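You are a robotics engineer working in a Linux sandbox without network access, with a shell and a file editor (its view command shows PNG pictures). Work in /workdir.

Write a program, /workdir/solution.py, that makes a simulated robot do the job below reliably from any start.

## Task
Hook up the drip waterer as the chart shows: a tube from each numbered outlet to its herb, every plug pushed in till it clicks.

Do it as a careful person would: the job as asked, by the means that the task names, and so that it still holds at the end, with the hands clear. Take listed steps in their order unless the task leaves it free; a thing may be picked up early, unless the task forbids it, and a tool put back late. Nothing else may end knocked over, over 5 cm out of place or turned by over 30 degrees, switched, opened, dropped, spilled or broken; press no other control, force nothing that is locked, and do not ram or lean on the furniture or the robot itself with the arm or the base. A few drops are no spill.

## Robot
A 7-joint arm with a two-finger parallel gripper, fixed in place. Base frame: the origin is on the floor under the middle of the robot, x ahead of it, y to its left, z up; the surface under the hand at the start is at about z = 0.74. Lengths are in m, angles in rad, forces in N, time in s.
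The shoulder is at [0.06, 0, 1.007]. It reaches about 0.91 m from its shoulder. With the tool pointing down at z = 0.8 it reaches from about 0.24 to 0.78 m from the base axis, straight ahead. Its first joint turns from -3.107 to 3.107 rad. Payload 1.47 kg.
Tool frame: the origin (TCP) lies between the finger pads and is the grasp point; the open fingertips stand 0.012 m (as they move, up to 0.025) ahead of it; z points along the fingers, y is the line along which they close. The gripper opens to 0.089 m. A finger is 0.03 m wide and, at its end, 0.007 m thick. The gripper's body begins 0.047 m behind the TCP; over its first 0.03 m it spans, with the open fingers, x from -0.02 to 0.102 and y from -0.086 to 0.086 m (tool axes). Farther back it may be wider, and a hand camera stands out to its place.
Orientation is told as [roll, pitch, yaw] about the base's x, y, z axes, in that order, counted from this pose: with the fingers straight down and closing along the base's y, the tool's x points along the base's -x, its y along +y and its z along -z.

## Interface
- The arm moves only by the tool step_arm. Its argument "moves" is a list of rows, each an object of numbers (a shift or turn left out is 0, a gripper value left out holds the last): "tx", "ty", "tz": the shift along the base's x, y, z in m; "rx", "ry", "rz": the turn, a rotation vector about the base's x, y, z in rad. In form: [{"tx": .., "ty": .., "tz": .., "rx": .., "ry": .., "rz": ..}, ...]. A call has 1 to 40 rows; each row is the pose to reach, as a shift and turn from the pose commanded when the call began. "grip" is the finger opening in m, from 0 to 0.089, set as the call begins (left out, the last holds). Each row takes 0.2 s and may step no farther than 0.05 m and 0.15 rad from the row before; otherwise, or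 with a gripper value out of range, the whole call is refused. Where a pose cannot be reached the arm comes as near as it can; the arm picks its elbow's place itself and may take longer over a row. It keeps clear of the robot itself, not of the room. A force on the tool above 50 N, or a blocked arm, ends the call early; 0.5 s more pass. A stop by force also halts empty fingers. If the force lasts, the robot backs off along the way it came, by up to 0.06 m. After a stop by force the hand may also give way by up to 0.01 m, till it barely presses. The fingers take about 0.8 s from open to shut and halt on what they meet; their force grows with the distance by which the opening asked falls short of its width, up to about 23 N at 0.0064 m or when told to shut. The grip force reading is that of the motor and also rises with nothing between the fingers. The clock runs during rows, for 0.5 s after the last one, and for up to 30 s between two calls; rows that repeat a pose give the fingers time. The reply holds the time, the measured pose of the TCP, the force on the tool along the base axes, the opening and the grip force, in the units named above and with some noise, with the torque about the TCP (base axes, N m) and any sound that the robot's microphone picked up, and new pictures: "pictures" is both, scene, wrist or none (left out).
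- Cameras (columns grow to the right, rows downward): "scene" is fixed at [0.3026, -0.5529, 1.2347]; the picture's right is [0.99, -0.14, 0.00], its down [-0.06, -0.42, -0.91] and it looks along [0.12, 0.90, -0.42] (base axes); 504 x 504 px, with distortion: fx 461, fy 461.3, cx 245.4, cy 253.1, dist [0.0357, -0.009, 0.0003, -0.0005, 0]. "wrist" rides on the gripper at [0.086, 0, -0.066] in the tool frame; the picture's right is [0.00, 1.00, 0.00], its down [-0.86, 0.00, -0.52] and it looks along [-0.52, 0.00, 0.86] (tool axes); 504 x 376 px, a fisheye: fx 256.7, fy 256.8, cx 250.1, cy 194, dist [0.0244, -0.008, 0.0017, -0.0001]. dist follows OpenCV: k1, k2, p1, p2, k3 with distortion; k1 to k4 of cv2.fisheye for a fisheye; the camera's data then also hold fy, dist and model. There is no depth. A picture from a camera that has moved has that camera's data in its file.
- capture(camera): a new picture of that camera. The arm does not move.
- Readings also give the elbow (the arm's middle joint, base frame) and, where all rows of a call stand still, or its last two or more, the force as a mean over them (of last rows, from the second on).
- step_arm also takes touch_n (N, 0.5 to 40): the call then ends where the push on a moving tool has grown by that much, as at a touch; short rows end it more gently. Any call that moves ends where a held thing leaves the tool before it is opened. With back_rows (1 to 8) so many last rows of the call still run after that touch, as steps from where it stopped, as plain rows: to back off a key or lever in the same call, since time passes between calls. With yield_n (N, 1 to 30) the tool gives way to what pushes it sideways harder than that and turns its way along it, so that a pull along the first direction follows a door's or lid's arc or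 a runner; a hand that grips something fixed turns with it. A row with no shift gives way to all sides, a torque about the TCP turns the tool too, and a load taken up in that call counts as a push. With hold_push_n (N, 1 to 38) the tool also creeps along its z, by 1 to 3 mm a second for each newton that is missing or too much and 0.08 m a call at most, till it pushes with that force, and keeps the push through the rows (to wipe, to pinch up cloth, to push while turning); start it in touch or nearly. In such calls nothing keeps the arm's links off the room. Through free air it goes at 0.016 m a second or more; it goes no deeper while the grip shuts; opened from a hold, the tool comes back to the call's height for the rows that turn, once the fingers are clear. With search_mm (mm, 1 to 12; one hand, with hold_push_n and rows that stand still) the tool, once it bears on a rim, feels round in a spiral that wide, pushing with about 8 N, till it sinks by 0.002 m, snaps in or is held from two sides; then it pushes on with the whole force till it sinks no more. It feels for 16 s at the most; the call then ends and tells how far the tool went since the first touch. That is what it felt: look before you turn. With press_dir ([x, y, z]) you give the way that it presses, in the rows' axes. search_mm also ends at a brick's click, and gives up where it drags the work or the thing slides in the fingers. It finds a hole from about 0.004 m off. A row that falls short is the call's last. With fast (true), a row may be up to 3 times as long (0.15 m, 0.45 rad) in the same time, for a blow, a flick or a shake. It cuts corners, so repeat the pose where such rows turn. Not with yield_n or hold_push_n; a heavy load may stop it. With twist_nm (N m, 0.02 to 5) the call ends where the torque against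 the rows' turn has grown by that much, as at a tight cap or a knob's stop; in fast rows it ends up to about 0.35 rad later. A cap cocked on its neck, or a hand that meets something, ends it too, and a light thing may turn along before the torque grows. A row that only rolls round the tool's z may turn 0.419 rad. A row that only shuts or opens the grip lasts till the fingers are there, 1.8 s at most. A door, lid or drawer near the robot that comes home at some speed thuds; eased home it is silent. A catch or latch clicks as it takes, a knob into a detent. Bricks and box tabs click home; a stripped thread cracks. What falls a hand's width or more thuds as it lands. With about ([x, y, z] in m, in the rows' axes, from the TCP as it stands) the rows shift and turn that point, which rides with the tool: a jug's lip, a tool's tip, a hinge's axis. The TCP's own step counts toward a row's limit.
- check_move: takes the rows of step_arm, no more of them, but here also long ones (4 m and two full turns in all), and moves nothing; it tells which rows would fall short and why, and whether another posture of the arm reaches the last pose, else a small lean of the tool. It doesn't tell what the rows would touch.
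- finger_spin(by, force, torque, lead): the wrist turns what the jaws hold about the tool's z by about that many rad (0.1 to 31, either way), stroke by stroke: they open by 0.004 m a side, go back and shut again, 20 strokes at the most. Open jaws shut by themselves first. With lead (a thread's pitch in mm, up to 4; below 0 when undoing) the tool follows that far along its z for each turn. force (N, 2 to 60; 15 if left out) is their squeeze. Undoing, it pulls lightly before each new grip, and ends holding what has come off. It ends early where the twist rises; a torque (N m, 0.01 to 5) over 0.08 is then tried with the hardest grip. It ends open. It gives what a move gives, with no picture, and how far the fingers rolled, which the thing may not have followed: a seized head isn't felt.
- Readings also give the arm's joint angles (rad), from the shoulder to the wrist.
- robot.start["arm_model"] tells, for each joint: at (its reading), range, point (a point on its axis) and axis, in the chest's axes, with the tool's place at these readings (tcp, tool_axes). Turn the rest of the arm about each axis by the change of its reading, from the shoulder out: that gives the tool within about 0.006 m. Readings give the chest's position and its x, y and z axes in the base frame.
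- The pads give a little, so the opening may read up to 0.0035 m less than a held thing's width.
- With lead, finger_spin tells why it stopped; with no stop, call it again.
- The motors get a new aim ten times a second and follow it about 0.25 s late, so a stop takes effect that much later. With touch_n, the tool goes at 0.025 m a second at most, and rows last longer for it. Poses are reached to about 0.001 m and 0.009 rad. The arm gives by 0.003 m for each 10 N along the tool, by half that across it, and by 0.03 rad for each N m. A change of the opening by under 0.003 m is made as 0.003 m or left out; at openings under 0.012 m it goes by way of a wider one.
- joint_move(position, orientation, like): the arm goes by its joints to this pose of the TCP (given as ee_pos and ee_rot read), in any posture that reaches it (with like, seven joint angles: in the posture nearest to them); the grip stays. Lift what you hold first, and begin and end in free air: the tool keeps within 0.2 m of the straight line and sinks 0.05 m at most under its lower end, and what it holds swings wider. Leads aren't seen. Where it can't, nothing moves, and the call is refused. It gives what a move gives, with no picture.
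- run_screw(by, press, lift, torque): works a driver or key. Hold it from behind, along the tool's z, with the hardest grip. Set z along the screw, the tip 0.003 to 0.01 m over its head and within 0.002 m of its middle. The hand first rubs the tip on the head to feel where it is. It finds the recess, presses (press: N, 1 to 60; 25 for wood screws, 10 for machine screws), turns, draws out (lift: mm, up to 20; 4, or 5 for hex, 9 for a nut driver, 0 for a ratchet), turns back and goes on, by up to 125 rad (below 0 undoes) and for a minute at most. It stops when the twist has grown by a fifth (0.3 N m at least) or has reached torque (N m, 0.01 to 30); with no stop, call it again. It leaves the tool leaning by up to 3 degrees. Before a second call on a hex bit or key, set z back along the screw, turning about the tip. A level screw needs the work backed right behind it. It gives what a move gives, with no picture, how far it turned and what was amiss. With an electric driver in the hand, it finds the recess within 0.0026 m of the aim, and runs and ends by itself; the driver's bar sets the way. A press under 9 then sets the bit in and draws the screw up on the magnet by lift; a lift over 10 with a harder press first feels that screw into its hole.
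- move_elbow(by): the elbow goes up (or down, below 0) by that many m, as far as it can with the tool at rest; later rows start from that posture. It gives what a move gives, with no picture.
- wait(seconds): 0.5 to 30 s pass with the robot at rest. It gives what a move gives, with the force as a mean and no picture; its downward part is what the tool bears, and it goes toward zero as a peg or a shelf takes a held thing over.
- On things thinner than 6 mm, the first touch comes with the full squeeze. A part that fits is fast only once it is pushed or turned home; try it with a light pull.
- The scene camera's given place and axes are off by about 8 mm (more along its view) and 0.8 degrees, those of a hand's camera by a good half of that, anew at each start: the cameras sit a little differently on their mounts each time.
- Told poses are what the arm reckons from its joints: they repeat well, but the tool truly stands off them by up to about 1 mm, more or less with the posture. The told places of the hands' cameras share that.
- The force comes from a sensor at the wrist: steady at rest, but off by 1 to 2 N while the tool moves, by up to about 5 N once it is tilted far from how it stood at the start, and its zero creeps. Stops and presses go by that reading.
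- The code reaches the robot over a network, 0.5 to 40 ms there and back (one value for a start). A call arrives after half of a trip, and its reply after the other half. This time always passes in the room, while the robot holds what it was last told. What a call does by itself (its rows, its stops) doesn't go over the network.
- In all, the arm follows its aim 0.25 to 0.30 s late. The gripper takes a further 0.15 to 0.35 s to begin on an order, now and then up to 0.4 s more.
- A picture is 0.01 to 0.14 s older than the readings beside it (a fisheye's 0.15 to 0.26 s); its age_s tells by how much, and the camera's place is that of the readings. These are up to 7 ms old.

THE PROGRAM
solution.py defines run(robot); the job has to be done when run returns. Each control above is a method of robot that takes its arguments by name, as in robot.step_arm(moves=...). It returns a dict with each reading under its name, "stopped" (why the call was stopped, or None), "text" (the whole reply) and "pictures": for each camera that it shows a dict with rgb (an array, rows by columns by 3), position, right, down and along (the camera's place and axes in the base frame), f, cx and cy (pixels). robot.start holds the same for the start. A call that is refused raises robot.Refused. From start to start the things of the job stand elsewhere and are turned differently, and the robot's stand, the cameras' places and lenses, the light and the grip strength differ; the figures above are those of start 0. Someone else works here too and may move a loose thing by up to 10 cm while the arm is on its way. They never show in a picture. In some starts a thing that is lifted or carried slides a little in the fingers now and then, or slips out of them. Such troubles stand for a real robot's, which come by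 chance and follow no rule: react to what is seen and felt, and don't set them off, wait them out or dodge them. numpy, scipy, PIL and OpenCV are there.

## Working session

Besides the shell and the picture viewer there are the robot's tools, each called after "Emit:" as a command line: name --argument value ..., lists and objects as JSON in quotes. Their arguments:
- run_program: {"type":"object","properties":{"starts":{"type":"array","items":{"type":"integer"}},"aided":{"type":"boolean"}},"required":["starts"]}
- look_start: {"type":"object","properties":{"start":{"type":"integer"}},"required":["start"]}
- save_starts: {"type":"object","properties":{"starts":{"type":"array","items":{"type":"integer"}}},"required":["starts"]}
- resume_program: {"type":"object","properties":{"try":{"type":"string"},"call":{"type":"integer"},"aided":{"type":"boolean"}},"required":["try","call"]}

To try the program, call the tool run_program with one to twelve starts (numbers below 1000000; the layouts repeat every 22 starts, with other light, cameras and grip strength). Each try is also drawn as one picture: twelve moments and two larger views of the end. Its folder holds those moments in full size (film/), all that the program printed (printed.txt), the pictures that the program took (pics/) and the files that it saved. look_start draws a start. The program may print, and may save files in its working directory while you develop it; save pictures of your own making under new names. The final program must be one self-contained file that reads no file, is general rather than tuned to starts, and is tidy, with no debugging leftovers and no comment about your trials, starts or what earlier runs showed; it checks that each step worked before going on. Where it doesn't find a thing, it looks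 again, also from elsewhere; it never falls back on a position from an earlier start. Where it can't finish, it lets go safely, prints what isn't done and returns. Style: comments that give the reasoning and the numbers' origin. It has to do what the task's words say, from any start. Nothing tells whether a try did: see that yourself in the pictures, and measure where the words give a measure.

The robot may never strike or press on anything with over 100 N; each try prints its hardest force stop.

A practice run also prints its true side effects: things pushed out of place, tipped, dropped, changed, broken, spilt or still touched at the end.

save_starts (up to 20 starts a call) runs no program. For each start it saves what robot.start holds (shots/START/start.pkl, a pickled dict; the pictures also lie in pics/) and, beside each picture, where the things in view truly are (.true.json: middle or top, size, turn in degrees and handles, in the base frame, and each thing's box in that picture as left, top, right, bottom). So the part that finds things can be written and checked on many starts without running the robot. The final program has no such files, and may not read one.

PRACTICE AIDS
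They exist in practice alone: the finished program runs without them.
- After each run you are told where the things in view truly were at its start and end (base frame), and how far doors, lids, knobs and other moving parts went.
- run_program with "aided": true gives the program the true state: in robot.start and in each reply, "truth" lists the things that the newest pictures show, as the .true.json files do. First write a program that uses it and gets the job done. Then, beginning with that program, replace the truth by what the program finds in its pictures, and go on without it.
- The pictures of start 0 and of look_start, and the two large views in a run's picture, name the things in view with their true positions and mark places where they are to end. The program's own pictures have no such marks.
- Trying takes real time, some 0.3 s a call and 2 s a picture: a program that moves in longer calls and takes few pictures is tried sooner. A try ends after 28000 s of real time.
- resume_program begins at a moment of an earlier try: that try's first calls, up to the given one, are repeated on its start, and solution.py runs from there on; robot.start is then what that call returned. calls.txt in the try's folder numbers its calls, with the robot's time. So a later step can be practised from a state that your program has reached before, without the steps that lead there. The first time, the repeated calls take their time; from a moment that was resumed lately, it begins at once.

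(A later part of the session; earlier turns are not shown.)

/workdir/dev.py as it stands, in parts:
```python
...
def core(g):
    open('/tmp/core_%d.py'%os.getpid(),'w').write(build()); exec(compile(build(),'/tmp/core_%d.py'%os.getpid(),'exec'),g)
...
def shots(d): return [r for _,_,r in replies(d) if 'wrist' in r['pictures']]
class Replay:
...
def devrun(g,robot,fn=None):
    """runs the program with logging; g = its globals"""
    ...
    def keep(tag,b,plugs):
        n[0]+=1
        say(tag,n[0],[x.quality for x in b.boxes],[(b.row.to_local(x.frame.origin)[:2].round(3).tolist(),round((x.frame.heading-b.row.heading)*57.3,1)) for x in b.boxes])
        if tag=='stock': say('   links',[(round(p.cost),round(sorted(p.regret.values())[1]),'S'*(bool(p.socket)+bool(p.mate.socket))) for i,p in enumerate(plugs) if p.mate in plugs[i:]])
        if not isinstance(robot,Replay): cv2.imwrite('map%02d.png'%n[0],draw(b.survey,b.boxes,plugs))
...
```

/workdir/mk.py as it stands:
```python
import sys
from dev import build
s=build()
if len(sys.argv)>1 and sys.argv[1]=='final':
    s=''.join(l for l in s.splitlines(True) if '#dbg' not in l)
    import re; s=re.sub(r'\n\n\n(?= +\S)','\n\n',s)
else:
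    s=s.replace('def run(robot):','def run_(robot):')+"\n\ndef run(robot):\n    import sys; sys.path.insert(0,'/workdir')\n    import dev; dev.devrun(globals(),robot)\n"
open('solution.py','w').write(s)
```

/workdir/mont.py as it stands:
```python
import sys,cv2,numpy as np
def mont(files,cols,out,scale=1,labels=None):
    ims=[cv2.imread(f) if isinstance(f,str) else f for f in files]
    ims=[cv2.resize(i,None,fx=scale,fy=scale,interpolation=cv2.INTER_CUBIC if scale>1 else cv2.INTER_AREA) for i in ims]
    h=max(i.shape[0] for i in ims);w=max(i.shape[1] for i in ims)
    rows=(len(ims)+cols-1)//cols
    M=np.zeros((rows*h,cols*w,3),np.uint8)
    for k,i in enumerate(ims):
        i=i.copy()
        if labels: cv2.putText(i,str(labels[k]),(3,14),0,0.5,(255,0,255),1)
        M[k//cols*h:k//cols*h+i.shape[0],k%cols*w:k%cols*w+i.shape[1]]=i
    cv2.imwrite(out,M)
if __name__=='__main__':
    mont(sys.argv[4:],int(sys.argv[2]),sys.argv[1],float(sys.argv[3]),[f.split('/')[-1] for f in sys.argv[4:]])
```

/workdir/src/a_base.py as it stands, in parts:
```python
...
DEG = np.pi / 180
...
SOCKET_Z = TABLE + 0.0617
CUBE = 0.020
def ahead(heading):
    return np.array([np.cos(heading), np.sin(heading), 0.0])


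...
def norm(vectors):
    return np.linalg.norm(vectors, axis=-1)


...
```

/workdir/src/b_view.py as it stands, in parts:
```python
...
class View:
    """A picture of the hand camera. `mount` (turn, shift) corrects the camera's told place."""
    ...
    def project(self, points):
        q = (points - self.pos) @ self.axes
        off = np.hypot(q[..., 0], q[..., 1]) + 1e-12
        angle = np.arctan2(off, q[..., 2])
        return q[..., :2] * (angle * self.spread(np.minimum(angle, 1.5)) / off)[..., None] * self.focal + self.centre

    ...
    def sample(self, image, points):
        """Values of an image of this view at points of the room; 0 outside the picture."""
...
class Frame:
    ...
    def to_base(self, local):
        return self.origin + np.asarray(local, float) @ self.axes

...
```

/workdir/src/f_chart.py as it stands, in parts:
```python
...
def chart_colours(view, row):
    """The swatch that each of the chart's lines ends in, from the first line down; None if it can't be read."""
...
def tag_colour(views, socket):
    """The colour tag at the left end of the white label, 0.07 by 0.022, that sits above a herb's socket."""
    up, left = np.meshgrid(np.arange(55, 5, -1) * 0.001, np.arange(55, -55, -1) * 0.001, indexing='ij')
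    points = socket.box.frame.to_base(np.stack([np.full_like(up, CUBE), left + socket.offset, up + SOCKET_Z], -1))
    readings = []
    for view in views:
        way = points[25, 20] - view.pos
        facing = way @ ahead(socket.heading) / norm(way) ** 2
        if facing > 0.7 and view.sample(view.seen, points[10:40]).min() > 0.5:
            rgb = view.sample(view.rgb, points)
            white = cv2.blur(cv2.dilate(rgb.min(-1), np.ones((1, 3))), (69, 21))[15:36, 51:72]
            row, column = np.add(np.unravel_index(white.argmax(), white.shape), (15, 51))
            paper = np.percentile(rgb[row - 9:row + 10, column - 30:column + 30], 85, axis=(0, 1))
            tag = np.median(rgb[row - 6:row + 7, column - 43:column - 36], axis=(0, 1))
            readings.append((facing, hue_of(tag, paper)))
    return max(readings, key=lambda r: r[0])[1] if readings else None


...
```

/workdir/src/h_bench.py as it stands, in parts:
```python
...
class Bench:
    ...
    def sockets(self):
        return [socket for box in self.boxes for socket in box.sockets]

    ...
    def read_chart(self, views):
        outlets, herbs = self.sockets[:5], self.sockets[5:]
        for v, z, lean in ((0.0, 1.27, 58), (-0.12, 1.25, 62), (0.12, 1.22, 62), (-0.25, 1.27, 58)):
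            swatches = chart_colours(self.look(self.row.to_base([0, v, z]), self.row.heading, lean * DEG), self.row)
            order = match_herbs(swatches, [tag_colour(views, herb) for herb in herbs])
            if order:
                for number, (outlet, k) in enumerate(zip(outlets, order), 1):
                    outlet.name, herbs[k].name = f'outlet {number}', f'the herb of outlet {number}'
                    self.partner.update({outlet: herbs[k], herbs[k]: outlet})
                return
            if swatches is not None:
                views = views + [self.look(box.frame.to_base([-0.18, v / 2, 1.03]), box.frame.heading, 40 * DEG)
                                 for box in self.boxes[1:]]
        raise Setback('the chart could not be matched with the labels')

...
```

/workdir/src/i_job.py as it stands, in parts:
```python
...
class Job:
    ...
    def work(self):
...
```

Emit:
run_program --starts '[22,41]'

```text
start 22: the program ran to its end; ended at 80 s after 22 calls; force stops 0; side effects: none; picture: runs/019_start22/film.png
truly, at the start (base frame, m): drip tube middle [0.283, 0.233, 0.743]; tube plug middle [0.245, 0.529, 0.747], turned 9.0 degrees; tube plug middle [0.302, -0.064, 0.747], turned -176.0 degrees; drip tube middle [0.259, 0.435, 0.745]; tube plug middle [0.278, 0.731, 0.747], turned 3.0 degrees; tube plug middle [0.237, 0.138, 0.747], turned -180.0 degrees; drip tube middle [0.327, 0.364, 0.743]; tube plug middle [0.343, 0.662, 0.747], turned -3.0 degrees; tube plug middle [0.312, 0.066, 0.747], turned 177.0 degrees; drip tube middle [0.374, 0.219, 0.743]; tube plug middle [0.357, 0.517, 0.747], turned 3.0 degrees; tube plug middle [0.391, -0.079, 0.747], turned -176.0 degrees; drip tube middle [0.405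, 0.284, 0.743]; tube plug middle [0.394, 0.582, 0.747], turned 2.0 degrees; tube plug middle [0.415, -0.015, 0.747], turned -177.0 degrees; long herb box middle [0.542, 0.033, 0.826], turned -97.0 degrees
truly, at the end (base frame, m): drip tube middle [0.283, 0.233, 0.743]; tube plug middle [0.245, 0.529, 0.747], turned 9.0 degrees; tube plug middle [0.302, -0.064, 0.747], turned -176.0 degrees; drip tube middle [0.259, 0.435, 0.745]; tube plug middle [0.278, 0.731, 0.747], turned 3.0 degrees; tube plug middle [0.237, 0.138, 0.747], turned -180.0 degrees; drip tube middle [0.327, 0.364, 0.743]; tube plug middle [0.343, 0.662, 0.747], turned -3.0 degrees; tube plug middle [0.312, 0.066, 0.747], turned 177.0 degrees; drip tube middle [0.374, 0.219, 0.743]; tube plug middle [0.357, 0.517, 0.747], turned 3.0 degrees; tube plug middle [0.391, -0.079, 0.747], turned -176.0 degrees; drip tube middle [0.405, 0.284, 0.743]; tube plug middle [0.394, 0.582, 0.747], turned 2.0 degrees; tube plug middle [0.415, -0.015, 0.747], turned -177.0 degrees; short herb box middle [0.54, 0.624, 0.826], turned -86.0 degrees
Stopped: the chart could not be matched with the labels.
Traceback (most recent call last):
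  File "/workdir/dev.py", line 90, in devrun
    try: (fn or g['run_'])(robot)
         ~~~~~~~~~~~~~~~~~^^^^^^^
  File "solution.py", line 1488, in run_
    for outlet, herb in job.bench.open_links():
                        ~~~~~~~~~~~~~~~~~~~~^^
  File "solution.py", line 1148, in open_links
    return [(outlet, self.partner[outlet]) for outlet in self.sockets[:5]
                     ~~~~~~~~~~~~^^^^^^^^
KeyError: <<run_path>.Socket object at 0x7ff2a1d8d7f0>

start 41: the program ran to its end; ended at 76 s after 21 calls; force stops 0; side effects: none; picture: runs/019_start41/film.png
truly, at the start (base frame, m): drip tube middle [0.253, -0.198, 0.743]; tube plug middle [0.551, -0.205, 0.747], turned -92.0 degrees; tube plug middle [-0.046, -0.191, 0.747], turned 89.0 degrees; drip tube middle [0.353, -0.234, 0.743]; tube plug middle [0.651, -0.212, 0.747], turned -86.0 degrees; tube plug middle [0.055, -0.255, 0.747], turned 95.0 degrees; drip tube middle [0.205, -0.29, 0.743]; tube plug middle [0.503, -0.269, 0.747], turned -86.0 degrees; tube plug middle [-0.092, -0.312, 0.747], turned 95.0 degrees; drip tube middle [0.324, -0.308, 0.743]; tube plug middle [0.622, -0.3, 0.747], turned -89.0 degrees; tube plug middle [0.026, -0.317, 0.747], turned 92.0 degrees; drip tube middle [0.268, -0.348, 0.743]; tube plug middle [0.567, -0.343, 0.747], turned -89.0 degrees; tube plug middle [-0.03, -0.354, 0.747], turned 91.0 degrees; drip waterer middle [0.349, -0.537, 0.816], turned -180.0 degrees
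truly, at the end (base frame, m): drip tube middle [0.253, -0.198, 0.743]; tube plug middle [0.551, -0.205, 0.747], turned -92.0 degrees; tube plug middle [-0.046, -0.191, 0.747], turned 89.0 degrees; drip tube middle [0.353, -0.234, 0.743]; tube plug middle [0.651, -0.212, 0.747], turned -86.0 degrees; tube plug middle [0.055, -0.255, 0.747], turned 95.0 degrees; drip tube middle [0.205, -0.29, 0.743]; tube plug middle [0.503, -0.269, 0.747], turned -86.0 degrees; tube plug middle [-0.092, -0.312, 0.747], turned 95.0 degrees; drip tube middle [0.324, -0.308, 0.743]; tube plug middle [0.622, -0.3, 0.747], turned -89.0 degrees; tube plug middle [0.026, -0.317, 0.747], turned 92.0 degrees; drip tube middle [0.268, -0.348, 0.743]; tube plug middle [0.567, -0.343, 0.747], turned -89.0 degrees; tube plug middle [-0.03, -0.354, 0.747], turned 91.0 degrees; drip waterer middle [0.349, -0.537, 0.816], turned -180.0 degrees
Stopped: the chart could not be matched with the labels.
Traceback (most recent call last):
  File "/workdir/dev.py", line 90, in devrun
    try: (fn or g['run_'])(robot)
         ~~~~~~~~~~~~~~~~~^^^^^^^
  File "solution.py", line 1488, in run_
    for outlet, herb in job.bench.open_links():
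                        ~~~~~~~~~~~~~~~~~~~~^^
  File "solution.py", line 1148, in open_links
    return [(outlet, self.partner[outlet]) for outlet in self.sockets[:5]
                     ~~~~~~~~~~~~^^^^^^^^
KeyError: <<run_path>.Socket object at 0x7f9e05df97f0>
```

```bash
cd /workdir; grep -v '#' runs/019_start22/log.txt | head; cat > rp.py <<'E'
from dev import *
core(globals()); run_=run
def replay(d,upto=10**9):
    "re-runs the program on a recorded try; returns the job"
    R=Replay(d,upto); box=[]
    def fn(robot):
        box.append(Job(robot)); box[0].work()
    try: devrun(globals(),R,fn)
    except Replay.End as e: print('replay end',e)
    return box[0]
E
cat > t9.py <<'E'
from rp import *
d='runs/019_start22'; j=replay(d,14); b=j.bench
V=b.survey.views; herbs=b.sockets[5:]
print([tag_colour(V,h) for h in herbs]); 
R=shots(d); print(chart_colours(View(R[10],b.mount),b.row))
E
python t9.py
```

```text
mount [-0.      0.0041  0.0122 -0.0009 -0.0001 -0.0002]
stock 1 [[1.05], [1.18], [1.19, 0.47]] [([0.001, -0.003], np.float64(3.7)), ([-0.019, -0.313], np.float64(-6.9)), ([-0.023, 0.26], np.float64(3.9))]
   links [(39, 225, ''), (42, 344, ''), (43, 308, ''), (41, 225, ''), (42, 298, '')]
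Traceback (most recent call last):
  File "/workdir/dev.py", line 90, in devrun
    try: (fn or g['run_'])(robot)
         ~~~~~~~~~~~~~~~~~^^^^^^^
  File "solution.py", line 1488, in run_
    for outlet, herb in job.bench.open_links():
                        ~~~~~~~~~~~~~~~~~~~~^^
mount [-0.      0.0041  0.0122 -0.0009 -0.0001 -0.0002]
stock 1 [[1.05], [1.18], [1.19, 0.47]] [([0.001, -0.003], np.float64(3.7)), ([-0.019, -0.313], np.float64(-6.9)), ([-0.023, 0.26], np.float64(3.9))]
   links [(39, 225, ''), (42, 344, ''), (43, 308, ''), (41, 225, ''), (42, 298, '')]
replay end 15
[array([0.172 , 0.2972, 0.5307], dtype=float32), array([0.3332, 0.2298, 0.437 ], dtype=float32), None, array([0.4588, 0.4003, 0.1409], dtype=float32), array([0.5788, 0.2207, 0.2006], dtype=float32)]
[[0.5389 0.2384 0.2227]
 [0.3361 0.2264 0.4375]
 [0.4381 0.3955 0.1665]
 [0.5023 0.324  0.1738]
 [0.1854 0.3066 0.508 ]]
```

```bash
cd /workdir; cat >> t9.py <<'E'
h=herbs[2]
up, left = np.meshgrid(np.arange(55, 5, -1) * 0.001, np.arange(55, -55, -1) * 0.001, indexing='ij')
points = h.box.frame.to_base(np.stack([np.full_like(up, CUBE), left + h.offset, up + SOCKET_Z], -1))
for r in R[4:]:
    view=View(r,b.mount); way = points[25, 20] - view.pos
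    print(way @ ahead(h.heading) / norm(way) ** 2, view.sample(view.seen, points[10:40]).mean(),view.project(points[25,20]), tag_colour([view],h))
E
python t9.py | tail -17
```

```text
0.4358633224370117 0.0 [549.179  119.1337] None
0.88118966332308 0.51873344 [489.8194  87.4961] None
0.0020217836714735388 0.61333334 [485.6566 122.7626] None
0.6394696978864511 1.0 [393.5235 133.8999] None
-0.39211336965981186 1.0 [258.4451  97.61  ] None
0.10798252668303052 0.9070401 [445.8498 294.4564] None
-0.2714214844840606 0.99551135 [440.6628 244.8469] None
0.5521171421131604 0.0 [572.3203 132.1065] None
0.08651360182963441 0.0 [405.6094 321.4913] None
-1.4136307650526838 0.3052613 [325.0414 315.3473] None
0.6247977714212757 0.0 [563.0998 126.1325] None
0.12579392919294113 0.20786932 [500.718  293.4692] None
0.5031992185815354 0.6360606 [478.0719 172.3143] None
0.4909876616966407 0.0 [579.4377 134.4576] None
0.034400879469412636 0.30283144 [334.3593 316.2314] None
-1.2699672539635414 0.5732558 [136.9452 312.7808] None
0.7238411719675902 0.0 [552.0803 120.9767] None
```

```bash
cd /workdir; python - <<'E'
s=open('src/f_chart.py').read()
s=s.replace("if facing > 0.7 and view.sample(view.seen, points[10:40]).min() > 0.5:","if facing > 0.4 and view.sample(view.seen, points[10:40, 5:95]).min() > 0.5:")
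open('src/f_chart.py','w').write(s)
s=open('src/h_bench.py').read()
s=s.replace("box.frame.to_base([-0.18, v / 2, 1.03]), box.frame.heading, 40 * DEG)","box.frame.to_base([-0.14, v / 4, 1.04]), box.frame.heading, 36 * DEG)")
open('src/h_bench.py','w').write(s)
s=open('dev.py').read()
s=s.replace("round((x.frame.heading-b.row.heading)*57.3,1)","round(float(x.frame.heading-b.row.heading)*57.3,1)")
open('dev.py','w').write(s)
E
python mk.py
```

```text
(no output)
```

Emit:
run_program --starts '[22,41]'

```text
start 22: the program ran to its end; ended at 71 s after 21 calls; force stops 0; side effects: drip tube b is still touched; picture: runs/020_start22/film.png
truly, at the start (base frame, m): drip tube middle [0.283, 0.233, 0.743]; tube plug middle [0.245, 0.529, 0.747], turned 9.0 degrees; tube plug middle [0.302, -0.064, 0.747], turned -176.0 degrees; drip tube middle [0.259, 0.435, 0.745]; tube plug middle [0.278, 0.731, 0.747], turned 3.0 degrees; tube plug middle [0.237, 0.138, 0.747], turned -180.0 degrees; drip tube middle [0.327, 0.364, 0.743]; tube plug middle [0.343, 0.662, 0.747], turned -3.0 degrees; tube plug middle [0.312, 0.066, 0.747], turned 177.0 degrees; drip tube middle [0.374, 0.219, 0.743]; tube plug middle [0.357, 0.517, 0.747], turned 3.0 degrees; tube plug middle [0.391, -0.079, 0.747], turned -176.0 degrees; drip tube middle [0.405, 0.284, 0.743]; tube plug middle [0.394, 0.582, 0.747], turned 2.0 degrees; tube plug middle [0.415, -0.015, 0.747], turned -177.0 degrees; long herb box middle [0.542, 0.033, 0.826], turned -97.0 degrees
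truly, at the end (base frame, m): drip tube middle [0.283, 0.233, 0.743]; tube plug middle [0.245, 0.529, 0.747], turned 9.0 degrees; tube plug middle [0.302, -0.064, 0.747], turned -176.0 degrees; drip tube middle [0.259, 0.435, 0.745]; tube plug middle [0.278, 0.731, 0.747], turned 3.0 degrees; tube plug middle [0.237, 0.138, 0.747], turned -180.0 degrees; drip tube middle [0.327, 0.364, 0.743]; tube plug middle [0.343, 0.662, 0.747], turned -3.0 degrees; tube plug middle [0.312, 0.066, 0.747], turned 177.0 degrees; drip tube middle [0.374, 0.219, 0.743]; tube plug middle [0.357, 0.517, 0.748], turned 3.0 degrees; tube plug middle [0.391, -0.08, 0.747], turned -177.0 degrees; drip tube middle [0.358, 0.347, 0.756]; tube plug middle [0.415, 0.624, 0.748], turned -13.0 degrees; tube plug middle [0.46, 0.153, 0.8], turned 99.0 degrees; long herb box middle [0.542, 0.033, 0.826], turned -97.0 degrees
ion.py", line 1458, in connect
    if not self.push_home(hold, socket):
           ~~~~~~~~~~~~~~^^^^^^^^^^^^^^
  File "solution.py", line 1435, in push_home
    report('enter')  #dbg
    ~~~~~~^^^^^^^^^
  File "solution.py", line 1432, in report
    say(tag, socket.box.frame.axes @ (arm.pos + arm.axes @ hold.shoulder - socket.mouth), (socket.box.frame.axes @ (arm.force - tare)).round(1), arm.reply['heard'])  #dbg
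                                                                                                                                                 ~~~~~~~~~^^^^^^^^^
KeyError: 'heard'

start 41: the program ran to its end; ended at 72 s after 20 calls; force stops 0; side effects: drip tube b is still touched; picture: runs/020_start41/film.png
truly, at the start (base frame, m): drip tube middle [0.253, -0.198, 0.743]; tube plug middle [0.551, -0.205, 0.747], turned -92.0 degrees; tube plug middle [-0.046, -0.191, 0.747], turned 89.0 degrees; drip tube middle [0.353, -0.234, 0.743]; tube plug middle [0.651, -0.212, 0.747], turned -86.0 degrees; tube plug middle [0.055, -0.255, 0.747], turned 95.0 degrees; drip tube middle [0.205, -0.29, 0.743]; tube plug middle [0.503, -0.269, 0.747], turned -86.0 degrees; tube plug middle [-0.092, -0.312, 0.747], turned 95.0 degrees; drip tube middle [0.324, -0.308, 0.743]; tube plug middle [0.622, -0.3, 0.747], turned -89.0 degrees; tube plug middle [0.026, -0.317, 0.747], turned 92.0 degrees; drip tube middle [0.268, -0.348, 0.743]; tube plug middle [0.567, -0.343, 0.747], turned -89.0 degrees; tube plug middle [-0.03, -0.354, 0.747], turned 91.0 degrees; drip waterer middle [0.349, -0.537, 0.816], turned -180.0 degrees
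truly, at the end (base frame, m): drip tube middle [0.253, -0.198, 0.743]; tube plug middle [0.551, -0.205, 0.747], turned -92.0 degrees; tube plug middle [-0.046, -0.191, 0.747], turned 89.0 degrees; drip tube middle [0.353, -0.234, 0.743]; tube plug middle [0.651, -0.212, 0.747], turned -86.0 degrees; tube plug middle [0.055, -0.255, 0.747], turned 95.0 degrees; drip tube middle [0.205, -0.29, 0.743]; tube plug middle [0.503, -0.269, 0.747], turned -86.0 degrees; tube plug middle [-0.092, -0.312, 0.747], turned 94.0 degrees; drip tube middle [0.324, -0.308, 0.743]; tube plug middle [0.622, -0.3, 0.747], turned -88.0 degrees; tube plug middle [0.025, -0.317, 0.747], turned 92.0 degrees; drip tube middle [0.361, -0.313, 0.753]; tube plug middle [0.636, -0.365, 0.748], turned -108.0 degrees; tube plug middle [0.165, -0.429, 0.803], turned 97.0 degrees; long herb box middle [0.04, -0.51, 0.826], turned 171.0 degrees
ion.py", line 1458, in connect
    if not self.push_home(hold, socket):
           ~~~~~~~~~~~~~~^^^^^^^^^^^^^^
  File "solution.py", line 1435, in push_home
    report('enter')  #dbg
    ~~~~~~^^^^^^^^^
  File "solution.py", line 1432, in report
    say(tag, socket.box.frame.axes @ (arm.pos + arm.axes @ hold.shoulder - socket.mouth), (socket.box.frame.axes @ (arm.force - tare)).round(1), arm.reply['heard'])  #dbg
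                                                                                                                                                 ~~~~~~~~~^^^^^^^^^
KeyError: 'heard'
```

```bash
cd /workdir; sed -i "s/arm.reply\['heard'\]/arm.reply.get('heard')/g" src/i_job.py; python mk.py; sed -n '14,34p' runs/020_start22/log.txt | cut -c1-220
```

```text
  #11 step n13 {'grip': 0.089} PIC t39/38 [0.498, 0.3561, 1.1618] F [0.4, 0.3, -3.6] o 0.0888 j [1.2, -0.2, -0.3, 2.0, -1.1, 0.9, 1.5]  
== next the herb of outlet 5 [-0.07  -0.369  0.747] 0.0
  #12 step n20 {'grip': 0.089} PIC t44/41 [0.4946, 0.0505, 0.8883] F [-1.0, 5.6, 3.4] o 0.0896 j [0.8, 0.0, -0.6, 2.2, -0.4, 0.9, 2.0]  
  #13 step n4 {'grip': 0.089} PIC t46/42 [0.4146, 0.0453, 0.8835] F [0.5, 0.7, -0.7] o 0.0888 j [0.8, -0.2, -0.5, 2.5, -0.5, 1.0, 2.2]  
close 0.8884 [-0.0004  0.0014  0.0014] 0.7479 -1.1162 -6.4898
free 0.024 (np.float64(18.0), np.float64(0.0), np.float64(0.28675755386666424))
  #14 step n6 {'grip': 0.021}  t48/43 [0.4156, 0.0001, 0.8832] F [0.3, 0.8, -1.0] o 0.0209 j [0.7, -0.3, -0.6, 2.5, -0.6, 1.0, 2.1]  
  #15 step n5   t49/44 [0.4169, -0.0014, 0.7786] F [0.5, 0.9, -0.7] o 0.0211 j [0.7, 0.1, -0.6, 2.6, -0.5, 0.6, 2.1]  
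  #16 step n10 {'touch_n': 3}  t51/45 [0.4161, -0.0007, 0.7686] F [0.3, 1.2, -0.3] o 0.0209 j [0.7, 0.1, -0.6, 2.6, -0.5, 0.5, 2.1]  stopped in row 9: the force on the tool changed by as much as was asked; the commanded 
touch [-0.0001 -0.     -0.0006] stopped in row 9: the force on the tool changed by as much as was asked; the commanded pose now lies on the row's line, as far along as the tool got
  #17 step n1   t52/45 [0.4162, -0.0008, 0.7695] F [0.4, 1.0, -0.7] o 0.0211 j [0.7, 0.1, -0.6, 2.6, -0.5, 0.5, 2.1]  
  #18 step n1 {'grip': 0.0} PIC t53/46 [0.4162, -0.0008, 0.7695] F [0.4, 0.8, -0.6] o 0.0153 j [0.7, 0.1, -0.6, 2.6, -0.5, 0.5, 2.1]  
  #19 step n22 {'touch_n': 8} PIC t66/69 [0.3966, 0.1654, 0.8642] F [0.5, 0.6, -1.6] o 0.0148 j [1.0, -0.2, -0.4, 2.7, -0.9, 0.7, 1.4]  
cube 0.24 [-0.001  -0.0003  0.    ]
  #20 step n7 {'touch_n': 6} PIC t69/81 [0.4385, 0.1606, 0.8219] F [0.5, 0.7, -1.6] o 0.0148 j [1.0, -0.0, -0.5, 2.6, -0.9, 0.5, 1.4]  
cube 0.42 [-0.0006  0.0002  0.    ]
  #21 step n7 {'touch_n': 6}  t71/85 [0.4444, 0.1594, 0.8204] F [0.2, 0.8, -2.2] o 0.0148 j [1.0, 0.0, -0.5, 2.6, -0.9, 0.5, 1.4]  stopped in row 6: the force on the tool changed by as much as was asked; the commanded po
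Traceback (most recent call last):
  File "/workdir/dev.py", line 90, in devrun
    try: (fn or g['run_'])(robot)
         ~~~~~~~~~~~~~~~~~^^^^^^^
```

Emit:
run_program --starts '[22,41]'

```text
start 22: the program ran to its end; ended at 1830 s after 679 calls; force stops 1, the hardest at 50 N; side effects: none; picture: runs/021_start22/film.png
truly, at the start (base frame, m): drip tube middle [0.283, 0.233, 0.743]; tube plug middle [0.245, 0.529, 0.747], turned 9.0 degrees; tube plug middle [0.302, -0.064, 0.747], turned -176.0 degrees; drip tube middle [0.259, 0.435, 0.745]; tube plug middle [0.278, 0.731, 0.747], turned 3.0 degrees; tube plug middle [0.237, 0.138, 0.747], turned -180.0 degrees; drip tube middle [0.327, 0.364, 0.743]; tube plug middle [0.343, 0.662, 0.747], turned -3.0 degrees; tube plug middle [0.312, 0.066, 0.747], turned 177.0 degrees; drip tube middle [0.374, 0.219, 0.743]; tube plug middle [0.357, 0.517, 0.747], turned 3.0 degrees; tube plug middle [0.391, -0.079, 0.747], turned -176.0 degrees; drip tube middle [0.405, 0.284, 0.743]; tube plug middle [0.394, 0.582, 0.747], turned 2.0 degrees; tube plug middle [0.415, -0.015, 0.747], turned -177.0 degrees; long herb box middle [0.542, 0.033, 0.826], turned -97.0 degrees
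truly, at the end (base frame, m): drip tube middle [0.323, 0.28, 0.746]; tube plug middle [0.252, 0.559, 0.748], turned -5.0 degrees; tube plug middle [0.478, 0.03, 0.747], turned -144.0 degrees; drip tube middle [0.179, 0.356, 0.717]; tube plug middle [0.311, 0.57, 0.748], turned 104.0 degrees; tube plug middle [0.24, 0.111, 0.749], turned 16.0 degrees; drip tube middle [0.33, 0.374, 0.746]; tube plug middle [0.353, 0.664, 0.748], turned -6.0 degrees; tube plug middle [0.426, 0.13, 0.748], turned -104.0 degrees; drip tube middle [0.339, 0.331, 0.745]; tube plug middle [0.389, 0.608, 0.748], turned 156.0 degrees; tube plug middle [0.453, 0.086, 0.748], turned 22.0 degrees; drip tube middle [0.315, 0.477, 0.771]; tube plug middle [0.455, 0.555, 0.802], turned -82.0 degrees; tube plug middle [0.47, 0.432, 0.802], turned -89.0 degrees; long herb box middle [0.55, 0.031, 0.826], turned -99.0 degrees
Not done: the tube from outlet 2 to its herb.
Not done: the tube from outlet 3 to its herb.
Not done: the tube from outlet 4 to its herb.
Not done: the tube from outlet 5 to its herb.

start 41: the program ran to its end; ended at 918 s after 319 calls; force stops 0; side effects: none; picture: runs/021_start41/film.png
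truly, at the start (base frame, m): drip tube middle [0.253, -0.198, 0.743]; tube plug middle [0.551, -0.205, 0.747], turned -92.0 degrees; tube plug middle [-0.046, -0.191, 0.747], turned 89.0 degrees; drip tube middle [0.353, -0.234, 0.743]; tube plug middle [0.651, -0.212, 0.747], turned -86.0 degrees; tube plug middle [0.055, -0.255, 0.747], turned 95.0 degrees; drip tube middle [0.205, -0.29, 0.743]; tube plug middle [0.503, -0.269, 0.747], turned -86.0 degrees; tube plug middle [-0.092, -0.312, 0.747], turned 95.0 degrees; drip tube middle [0.324, -0.308, 0.743]; tube plug middle [0.622, -0.3, 0.747], turned -89.0 degrees; tube plug middle [0.026, -0.317, 0.747], turned 92.0 degrees; drip tube middle [0.268, -0.348, 0.743]; tube plug middle [0.567, -0.343, 0.747], turned -89.0 degrees; tube plug middle [-0.03, -0.354, 0.747], turned 91.0 degrees; drip waterer middle [0.349, -0.537, 0.816], turned -180.0 degrees
truly, at the end (base frame, m): drip tube middle [0.259, -0.19, 0.743]; tube plug middle [0.557, -0.204, 0.748], turned -98.0 degrees; tube plug middle [-0.039, -0.192, 0.748], turned 89.0 degrees; drip tube middle [0.361, -0.288, 0.76]; tube plug middle [0.536, -0.456, 0.802], turned 16.0 degrees; tube plug middle [0.12, -0.343, 0.749], turned 171.0 degrees; drip tube middle [0.31, -0.278, 0.744]; tube plug middle [0.589, -0.281, 0.748], turned -108.0 degrees; tube plug middle [0.101, -0.433, 0.747], turned 154.0 degrees; drip tube middle [0.218, -0.325, 0.748]; tube plug middle [0.493, -0.292, 0.748], turned -84.0 degrees; tube plug middle [0.13, -0.458, 0.763], turned -128.0 degrees; drip tube middle [0.257, -0.295, 0.75]; tube plug middle [0.528, -0.31, 0.748], turned -106.0 degrees; tube plug middle [0.118, -0.442, 0.75], turned -128.0 degrees; long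 herb box middle [0.04, -0.51, 0.826], turned 171.0 degrees
Stopped: only 9 of the ten plugs were found.
Not done: the tube from outlet 1 to its herb.
Not done: the tube from outlet 2 to its herb.
Not done: the tube from outlet 3 to its herb.
Not done: the tube from outlet 4 to its herb.
Not done: the tube from outlet 5 to its herb.
```

```bash
cd /workdir; grep -v '^  #' runs/021_start22/log.txt | grep -v '^stock' | cut -c1-150 | head -90
```

```text
mount [ 0.0017  0.0045  0.0128 -0.001   0.     -0.0003]
   links [(43, 217, ''), (44, 338, ''), (48, 334, ''), (44, 217, ''), (47, 244, '')]
== next the herb of outlet 5 [-0.069 -0.37   0.746] 0.0
close 0.8865 [-0.0007  0.0019  0.0012] 0.7475 -0.5204 -3.7329
free 0.024 (np.float64(18.0), np.float64(0.0), np.float64(0.2861738595188883))
touch [ 0.0001  0.0005 -0.0006] stopped in row 9: the force on the tool changed by as much as was asked; the commanded pose now lies on the row's line
cube 0.29 [-0.0008 -0.      0.    ]
cube 0.52 [-0.0004 -0.      0.    ]
enter [-0.0099 -0.0005 -0.0007] [ 2.4 -0.6  0.6] None
give up a plug did not click into the herb of outlet 5
SETBACK a plug did not click into the herb of outlet 5
   links [(30, 345, ''), (35, 24, ''), (27, 185, ''), (36, 185, ''), (50, 24, '')]
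== next the herb of outlet 1 [-0.209  0.373  0.746] 0.0
close 0.8857 [-0.0014  0.0006  0.0019] 0.7476 -1.6109 -2.9579
free 0.03 (np.float64(32.0), np.float64(0.0), np.float64(0.5631146604422613))
touch [-0.0005 -0.0004 -0.0005] stopped in row 9: the force on the tool changed by as much as was asked; the commanded pose now lies on the row's line
cube 0.24 [-0.0005 -0.0005  0.    ]
cube 0.53 [0.0002 0.0009 0.    ]
enter [-0.0097 -0.0001 -0.0005] [-4.6 -2.6  1. ] None
give up a plug did not click into the herb of outlet 1
SETBACK a plug did not click into the herb of outlet 1
   links [(33, 28, ''), (30, 28, ''), (26, 85, ''), (90, 100, ''), (32, 85, '')]
== next the herb of outlet 5 [-0.249 -0.247  0.746] 0.0
close 0.8795 [-0.0012  0.0003  0.0057] 0.7517 1.5311 -5.2656
free 0.03 (np.float64(39.0), np.float64(-9.0), np.float64(0.249885173930932))
SETBACK a plug could not be gripped where it lay
   links [(34, 31, ''), (27, 83, ''), (34, 31, ''), (35, 83, ''), (86, 99, '')]
== next the herb of outlet 1 [-0.066  0.273  0.747] 0.0
close 0.8936 [-0.0004 -0.0005  0.0004] 0.7475 -1.1128 -4.748
free 0.03 (np.float64(18.0), np.float64(0.0), np.float64(0.5679462628952456))
touch [-0.0001 -0.0002 -0.0007] stopped in row 9: the force on the tool changed by as much as was asked; the commanded pose now lies on the row's line
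cube 0.24 [-0.0003 -0.0005  0.    ]
cube 0.51 [0.0001 0.0007 0.    ]
enter [-0.0092 -0.0002  0.0002] [-4.7 -1.7  1. ] None
twist [-0.0067  0.0002 -0.0003] [ 0.4  0.7 -0.8] None
twist [-0.0051  0.0007 -0.0007] [-4.5 -1.6  0.6] None
twist [-0.0033  0.0007 -0.0008] [-7.5 -2.6  1.2] None
twist [-0.0013  0.0006 -0.0006] [-7.2 -2.1  1.4] None
twist [ 0.0004  0.0005 -0.0008] [-6.5 -1.8  1.4] snap
   links [(41, 30, 'S'), (26, 1, ''), (200, 1, ''), (31, 30, ''), (35, 40, '')]
== next outlet 1 [-0.093 -0.27   0.748] 1.0
rearrange False 0 [(np.float64(0.65), None, None), (np.float64(1.69), 11, array([-0.03,  0.12,  0.  ]))]
close 0.9048 [-0.0012  0.001  -0.0013] 0.7465 0.4885 -4.8881
touch [-0.0001  0.0004  0.0009] None
by top [-0.0374 -0.0387  0.    ] -15.5241
   links [(33, 45, 'S'), (161, 15, ''), (26, 15, ''), (27, 45, ''), (31, 104, '')]
== next outlet 1 [-0.13  -0.308  0.747] 0.0
close 0.8933 [-0.0013  0.0007 -0.0006] 0.7464 0.4375 -2.3799
free 0.029 (np.float64(18.0), np.float64(0.0), np.float64(0.2382164164385159))
touch [ 0.0007  0.0006 -0.0007] stopped in row 10: the force on the tool changed by as much as was asked; the commanded pose now lies on the row's lin
cube 0.24 [0.0003 0.001  0.    ]
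cube 0.46 [-0.0012 -0.0007  0.    ]
enter [-0.0103  0.0005 -0.0004] [-0.7  0.1  0.5] None
give up a plug did not click into outlet 1
SETBACK a plug did not click into outlet 1
   links [(55, 41, 'S'), (200, 52, ''), (27, 41, ''), (25, 114, ''), (32, 83, '')]
== next outlet 1 [-0.034 -0.01   0.737] 1.0
rearrange False 0 [(np.float64(1.08), 3, array([ 0.   , -0.105,  0.   ])), (np.float64(1.56), 25, array([0.015, 0.045, 0.   ]))]
by tube [0.4103 0.3382 0.7439] [ 0.    -0.105  0.   ] 0.6141 0.0
touch [-0.0002  0.0003 -0.0004] stopped in row 9: the force on the tool changed by as much as was asked; the commanded pose now lies on the row's line
   links [(35, 45, 'S'), (30, 71, ''), (158, 71, ''), (33, 45, ''), (29, 137, '')]
== next outlet 1 [-0.045 -0.208  0.746] 0.0
close 0.8983 [-0.0014  0.0001  0.0005] 0.7469 0.6341 -3.0465
free 0.03 (np.float64(18.0), np.float64(0.0), np.float64(0.30339562792738584))
touch [-0.0003  0.0012 -0.0004] stopped in row 9: the force on the tool changed by as much as was asked; the commanded pose now lies on the row's line
cube 0.24 [-0.0002  0.0007  0.    ]
cube 0.51 [-0.0001 -0.0006  0.    ]
enter [-0.0101 -0.0001 -0.0001] [-0.4  0.3 -0.1] None
give up a plug did not click into outlet 1
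SETBACK a plug did not click into outlet 1
   links [(77, 16, 'S'), (200, 15, ''), (28, 15, ''), (25, 63, ''), (35, 60, '')]
== next outlet 1 [-0.073  0.111  0.747] 0.0
close 0.8957 [-0.0009  0.0001  0.0011] 0.7476 -1.0935 -7.2437
free 0.03 (np.float64(18.0), np.float64(0.0), np.float64(0.42867373380478346))
touch [-0.0002  0.0001 -0.0006] stopped in row 8: the force on the tool changed by as much as was asked; the commanded pose now lies on the row's line
cube 0.17 [0.0008 0.0005 0.    ]
give up a box is no longer where it was
SETBACK a box is no longer where it was
   links [(46, 30, 'S'), (200, 30, ''), (30, 30, ''), (26, 69, ''), (39, 55, '')]
== next outlet 1 [-0.056  0.082  0.745] 0.0
close 0.8894 [-0.0012 -0.0004  0.0036] 0.7486 -1.9781 -7.7792
free 0.03 (np.float64(18.0), np.float64(0.0), np.float64(0.4186602708909337))
touch [ 0.0005  0.0002 -0.0003] stopped in row 9: the force on the tool changed by as much as was asked; the commanded pose now lies on the row's line
cube 0.2 [-0.0012  0.0002  0.    ]
give up a box is no longer where it was
SETBACK a box is no longer where it was
   links [(42, 58, 'S'), (200, 41, ''), (31, 41, ''), (27, 71, ''), (36, 72, '')]
== next outlet 1 [-0.054  0.08   0.745] 0.0
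close 0.8838 [-0.0013 -0.0003  0.0031] 0.7481 -0.1338 -8.3497
free 0.03 (np.float64(18.0), np.float64(0.0), np.float64(0.4185160487241304))
```

```bash
cd /workdir; grep -E '^(==|SETB|enter|cube)' runs/021_start41/log.txt | cut -c1-110 | head -50; grep -n -B3 -A3 '50 N' runs/021_start22/log.txt | cut -c1-260
```

```text
== next the herb of outlet 5 [-0.085 -0.375  0.746] 0.0
cube 0.26 [0.0002 0.0008 0.    ]
cube 0.48 [ 0.0003 -0.0007  0.    ]
enter [-0.0148  0.0006 -0.0006] [-0.3  0.   0.2] None
SETBACK a plug did not click into the herb of outlet 5
== next the herb of outlet 5 [-0.127 -0.438  0.746] 0.0
cube 0.24 [0.     0.0002 0.    ]
cube 0.43 [ 0.0001 -0.0002  0.    ]
enter [-0.0149  0.0001 -0.0005] [ 0.7 -1.5  0.9] None
SETBACK a plug did not click into the herb of outlet 5
== next the herb of outlet 5 [-0.018 -0.248  0.747] 0.0
cube 0.21 [ 0.0025 -0.      0.    ]
cube 0.41 [-0.0029  0.      0.    ]
enter [-0.0106  0.0003 -0.0005] [-0.3  0.1  0.4] None
SETBACK a plug did not click into the herb of outlet 5
== next the herb of outlet 5 [-0.122 -0.321  0.746] 0.0
cube 0.32 [-0.001  0.001  0.   ]
cube 0.51 [ 0.0016 -0.0007  0.    ]
enter [-0.0105  0.0002 -0.0008] [ 2.6 -0.3 -1.5] None
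SETBACK a plug did not click into the herb of outlet 5
== next the herb of outlet 1 [-0.229  0.305  0.746] 0.0
cube 0.26 [ 0.0013 -0.0025  0.    ]
cube 0.57 [0.0002 0.0016 0.    ]
enter [-0.0077  0.0008 -0.0006] [-5.2 -0.7  1. ] None
== next outlet 1 [-0.146 -0.256  0.746] 0.0
cube 0.24 [-0.      0.0008  0.    ]
cube 0.4 [ 0.0009 -0.0009  0.    ]
enter [-0.0112  0.0002 -0.0006] [ 0.4  0.  -0.5] None
SETBACK a plug did not click into outlet 1
== next outlet 1 [0.01  0.027 0.748] 1.0
SETBACK a plug lies where the hand can reach neither it nor its tube
== next outlet 1 [-0.199 -0.267  0.746] 0.0
SETBACK a plug could not be gripped where it lay
== next outlet 1 [0.007 0.029 0.755] 1.0
SETBACK a plug lies where the hand can reach neither it nor its tube
== next outlet 1 [-0.199 -0.267  0.745] 1.0
== next outlet 1 [-0.165 -0.223  0.746] 0.0
cube 0.2 [0.0002 0.0017 0.    ]
SETBACK a box is no longer where it was
== next outlet 1 [-0.105  0.005  0.744] 0.0
cube 0.16 [0.0002 0.0013 0.    ]
SETBACK a box is no longer where it was
== next outlet 1 [-0.11  -0.003  0.744] 0.0
cube 0.13 [0.0005 0.0013 0.    ]
SETBACK a box is no longer where it was
== next outlet 1 [-0.107  0.003  0.746] 0.0
cube 0.14 [0.0005 0.0015 0.    ]
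SETBACK a box is no longer where it was
== next outlet 1 [ 0.003 -0.024  0.747] 1.0
== next outlet 1 [-0.097 -0.225  0.746] 1.0
586-  #408 step n6 {'touch_n': 8}  t1075/2225 [0.412, 0.1634, 0.8696] F [0.4, 1.1, -2.7] o 0.0148 j [1.7, -0.4, -1.0, 2.6, -1.1, 0.9, 1.5]  
587-  #409 step n8 {'touch_n': 8}  t1078/2234 [0.3877, 0.2007, 0.8695] F [0.4, 0.1, -2.0] o 0.0148 j [1.6, -0.6, -1.1, 2.7, -1.3, 0.7, 1.5]  
588-  #410 step n20 {'touch_n': 4}  t1082/2256 [0.3878, 0.2004, 0.7701] F [0.2, 0.0, -1.1] o 0.0148 j [2.3, -0.3, -1.8, 2.7, -1.7, 0.5, 1.9]  
589:  #411 step n1 {'touch_n': 4}  t1083/2260 [0.3874, 0.2005, 0.7692] F [0.3, -0.4, -1.1] o 0.0148 j [2.3, -0.4, -1.9, 2.7, -1.7, 0.5, 1.9]  stopped in row 1: the force on the tool passed its limit at 50 N (the readings are from after the stop); the commanded
590-  #412 step n1 {'grip': 0.022000000000000002}  t1084/2265 [0.3874, 0.2005, 0.7692] F [0.4, 0.1, -1.7] o 0.0216 j [2.3, -0.4, -1.9, 2.7, -1.7, 0.5, 1.9]  
591-  #413 step n8   t1086/2272 [0.3869, 0.2002, 0.9706] F [-0.1, 0.3, -1.6] o 0.0216 j [1.6, -0.8, -0.8, 2.6, -1.0, 1.1, 1.3]  
592-SETBACK a plug did not click into the herb of outlet 5
```

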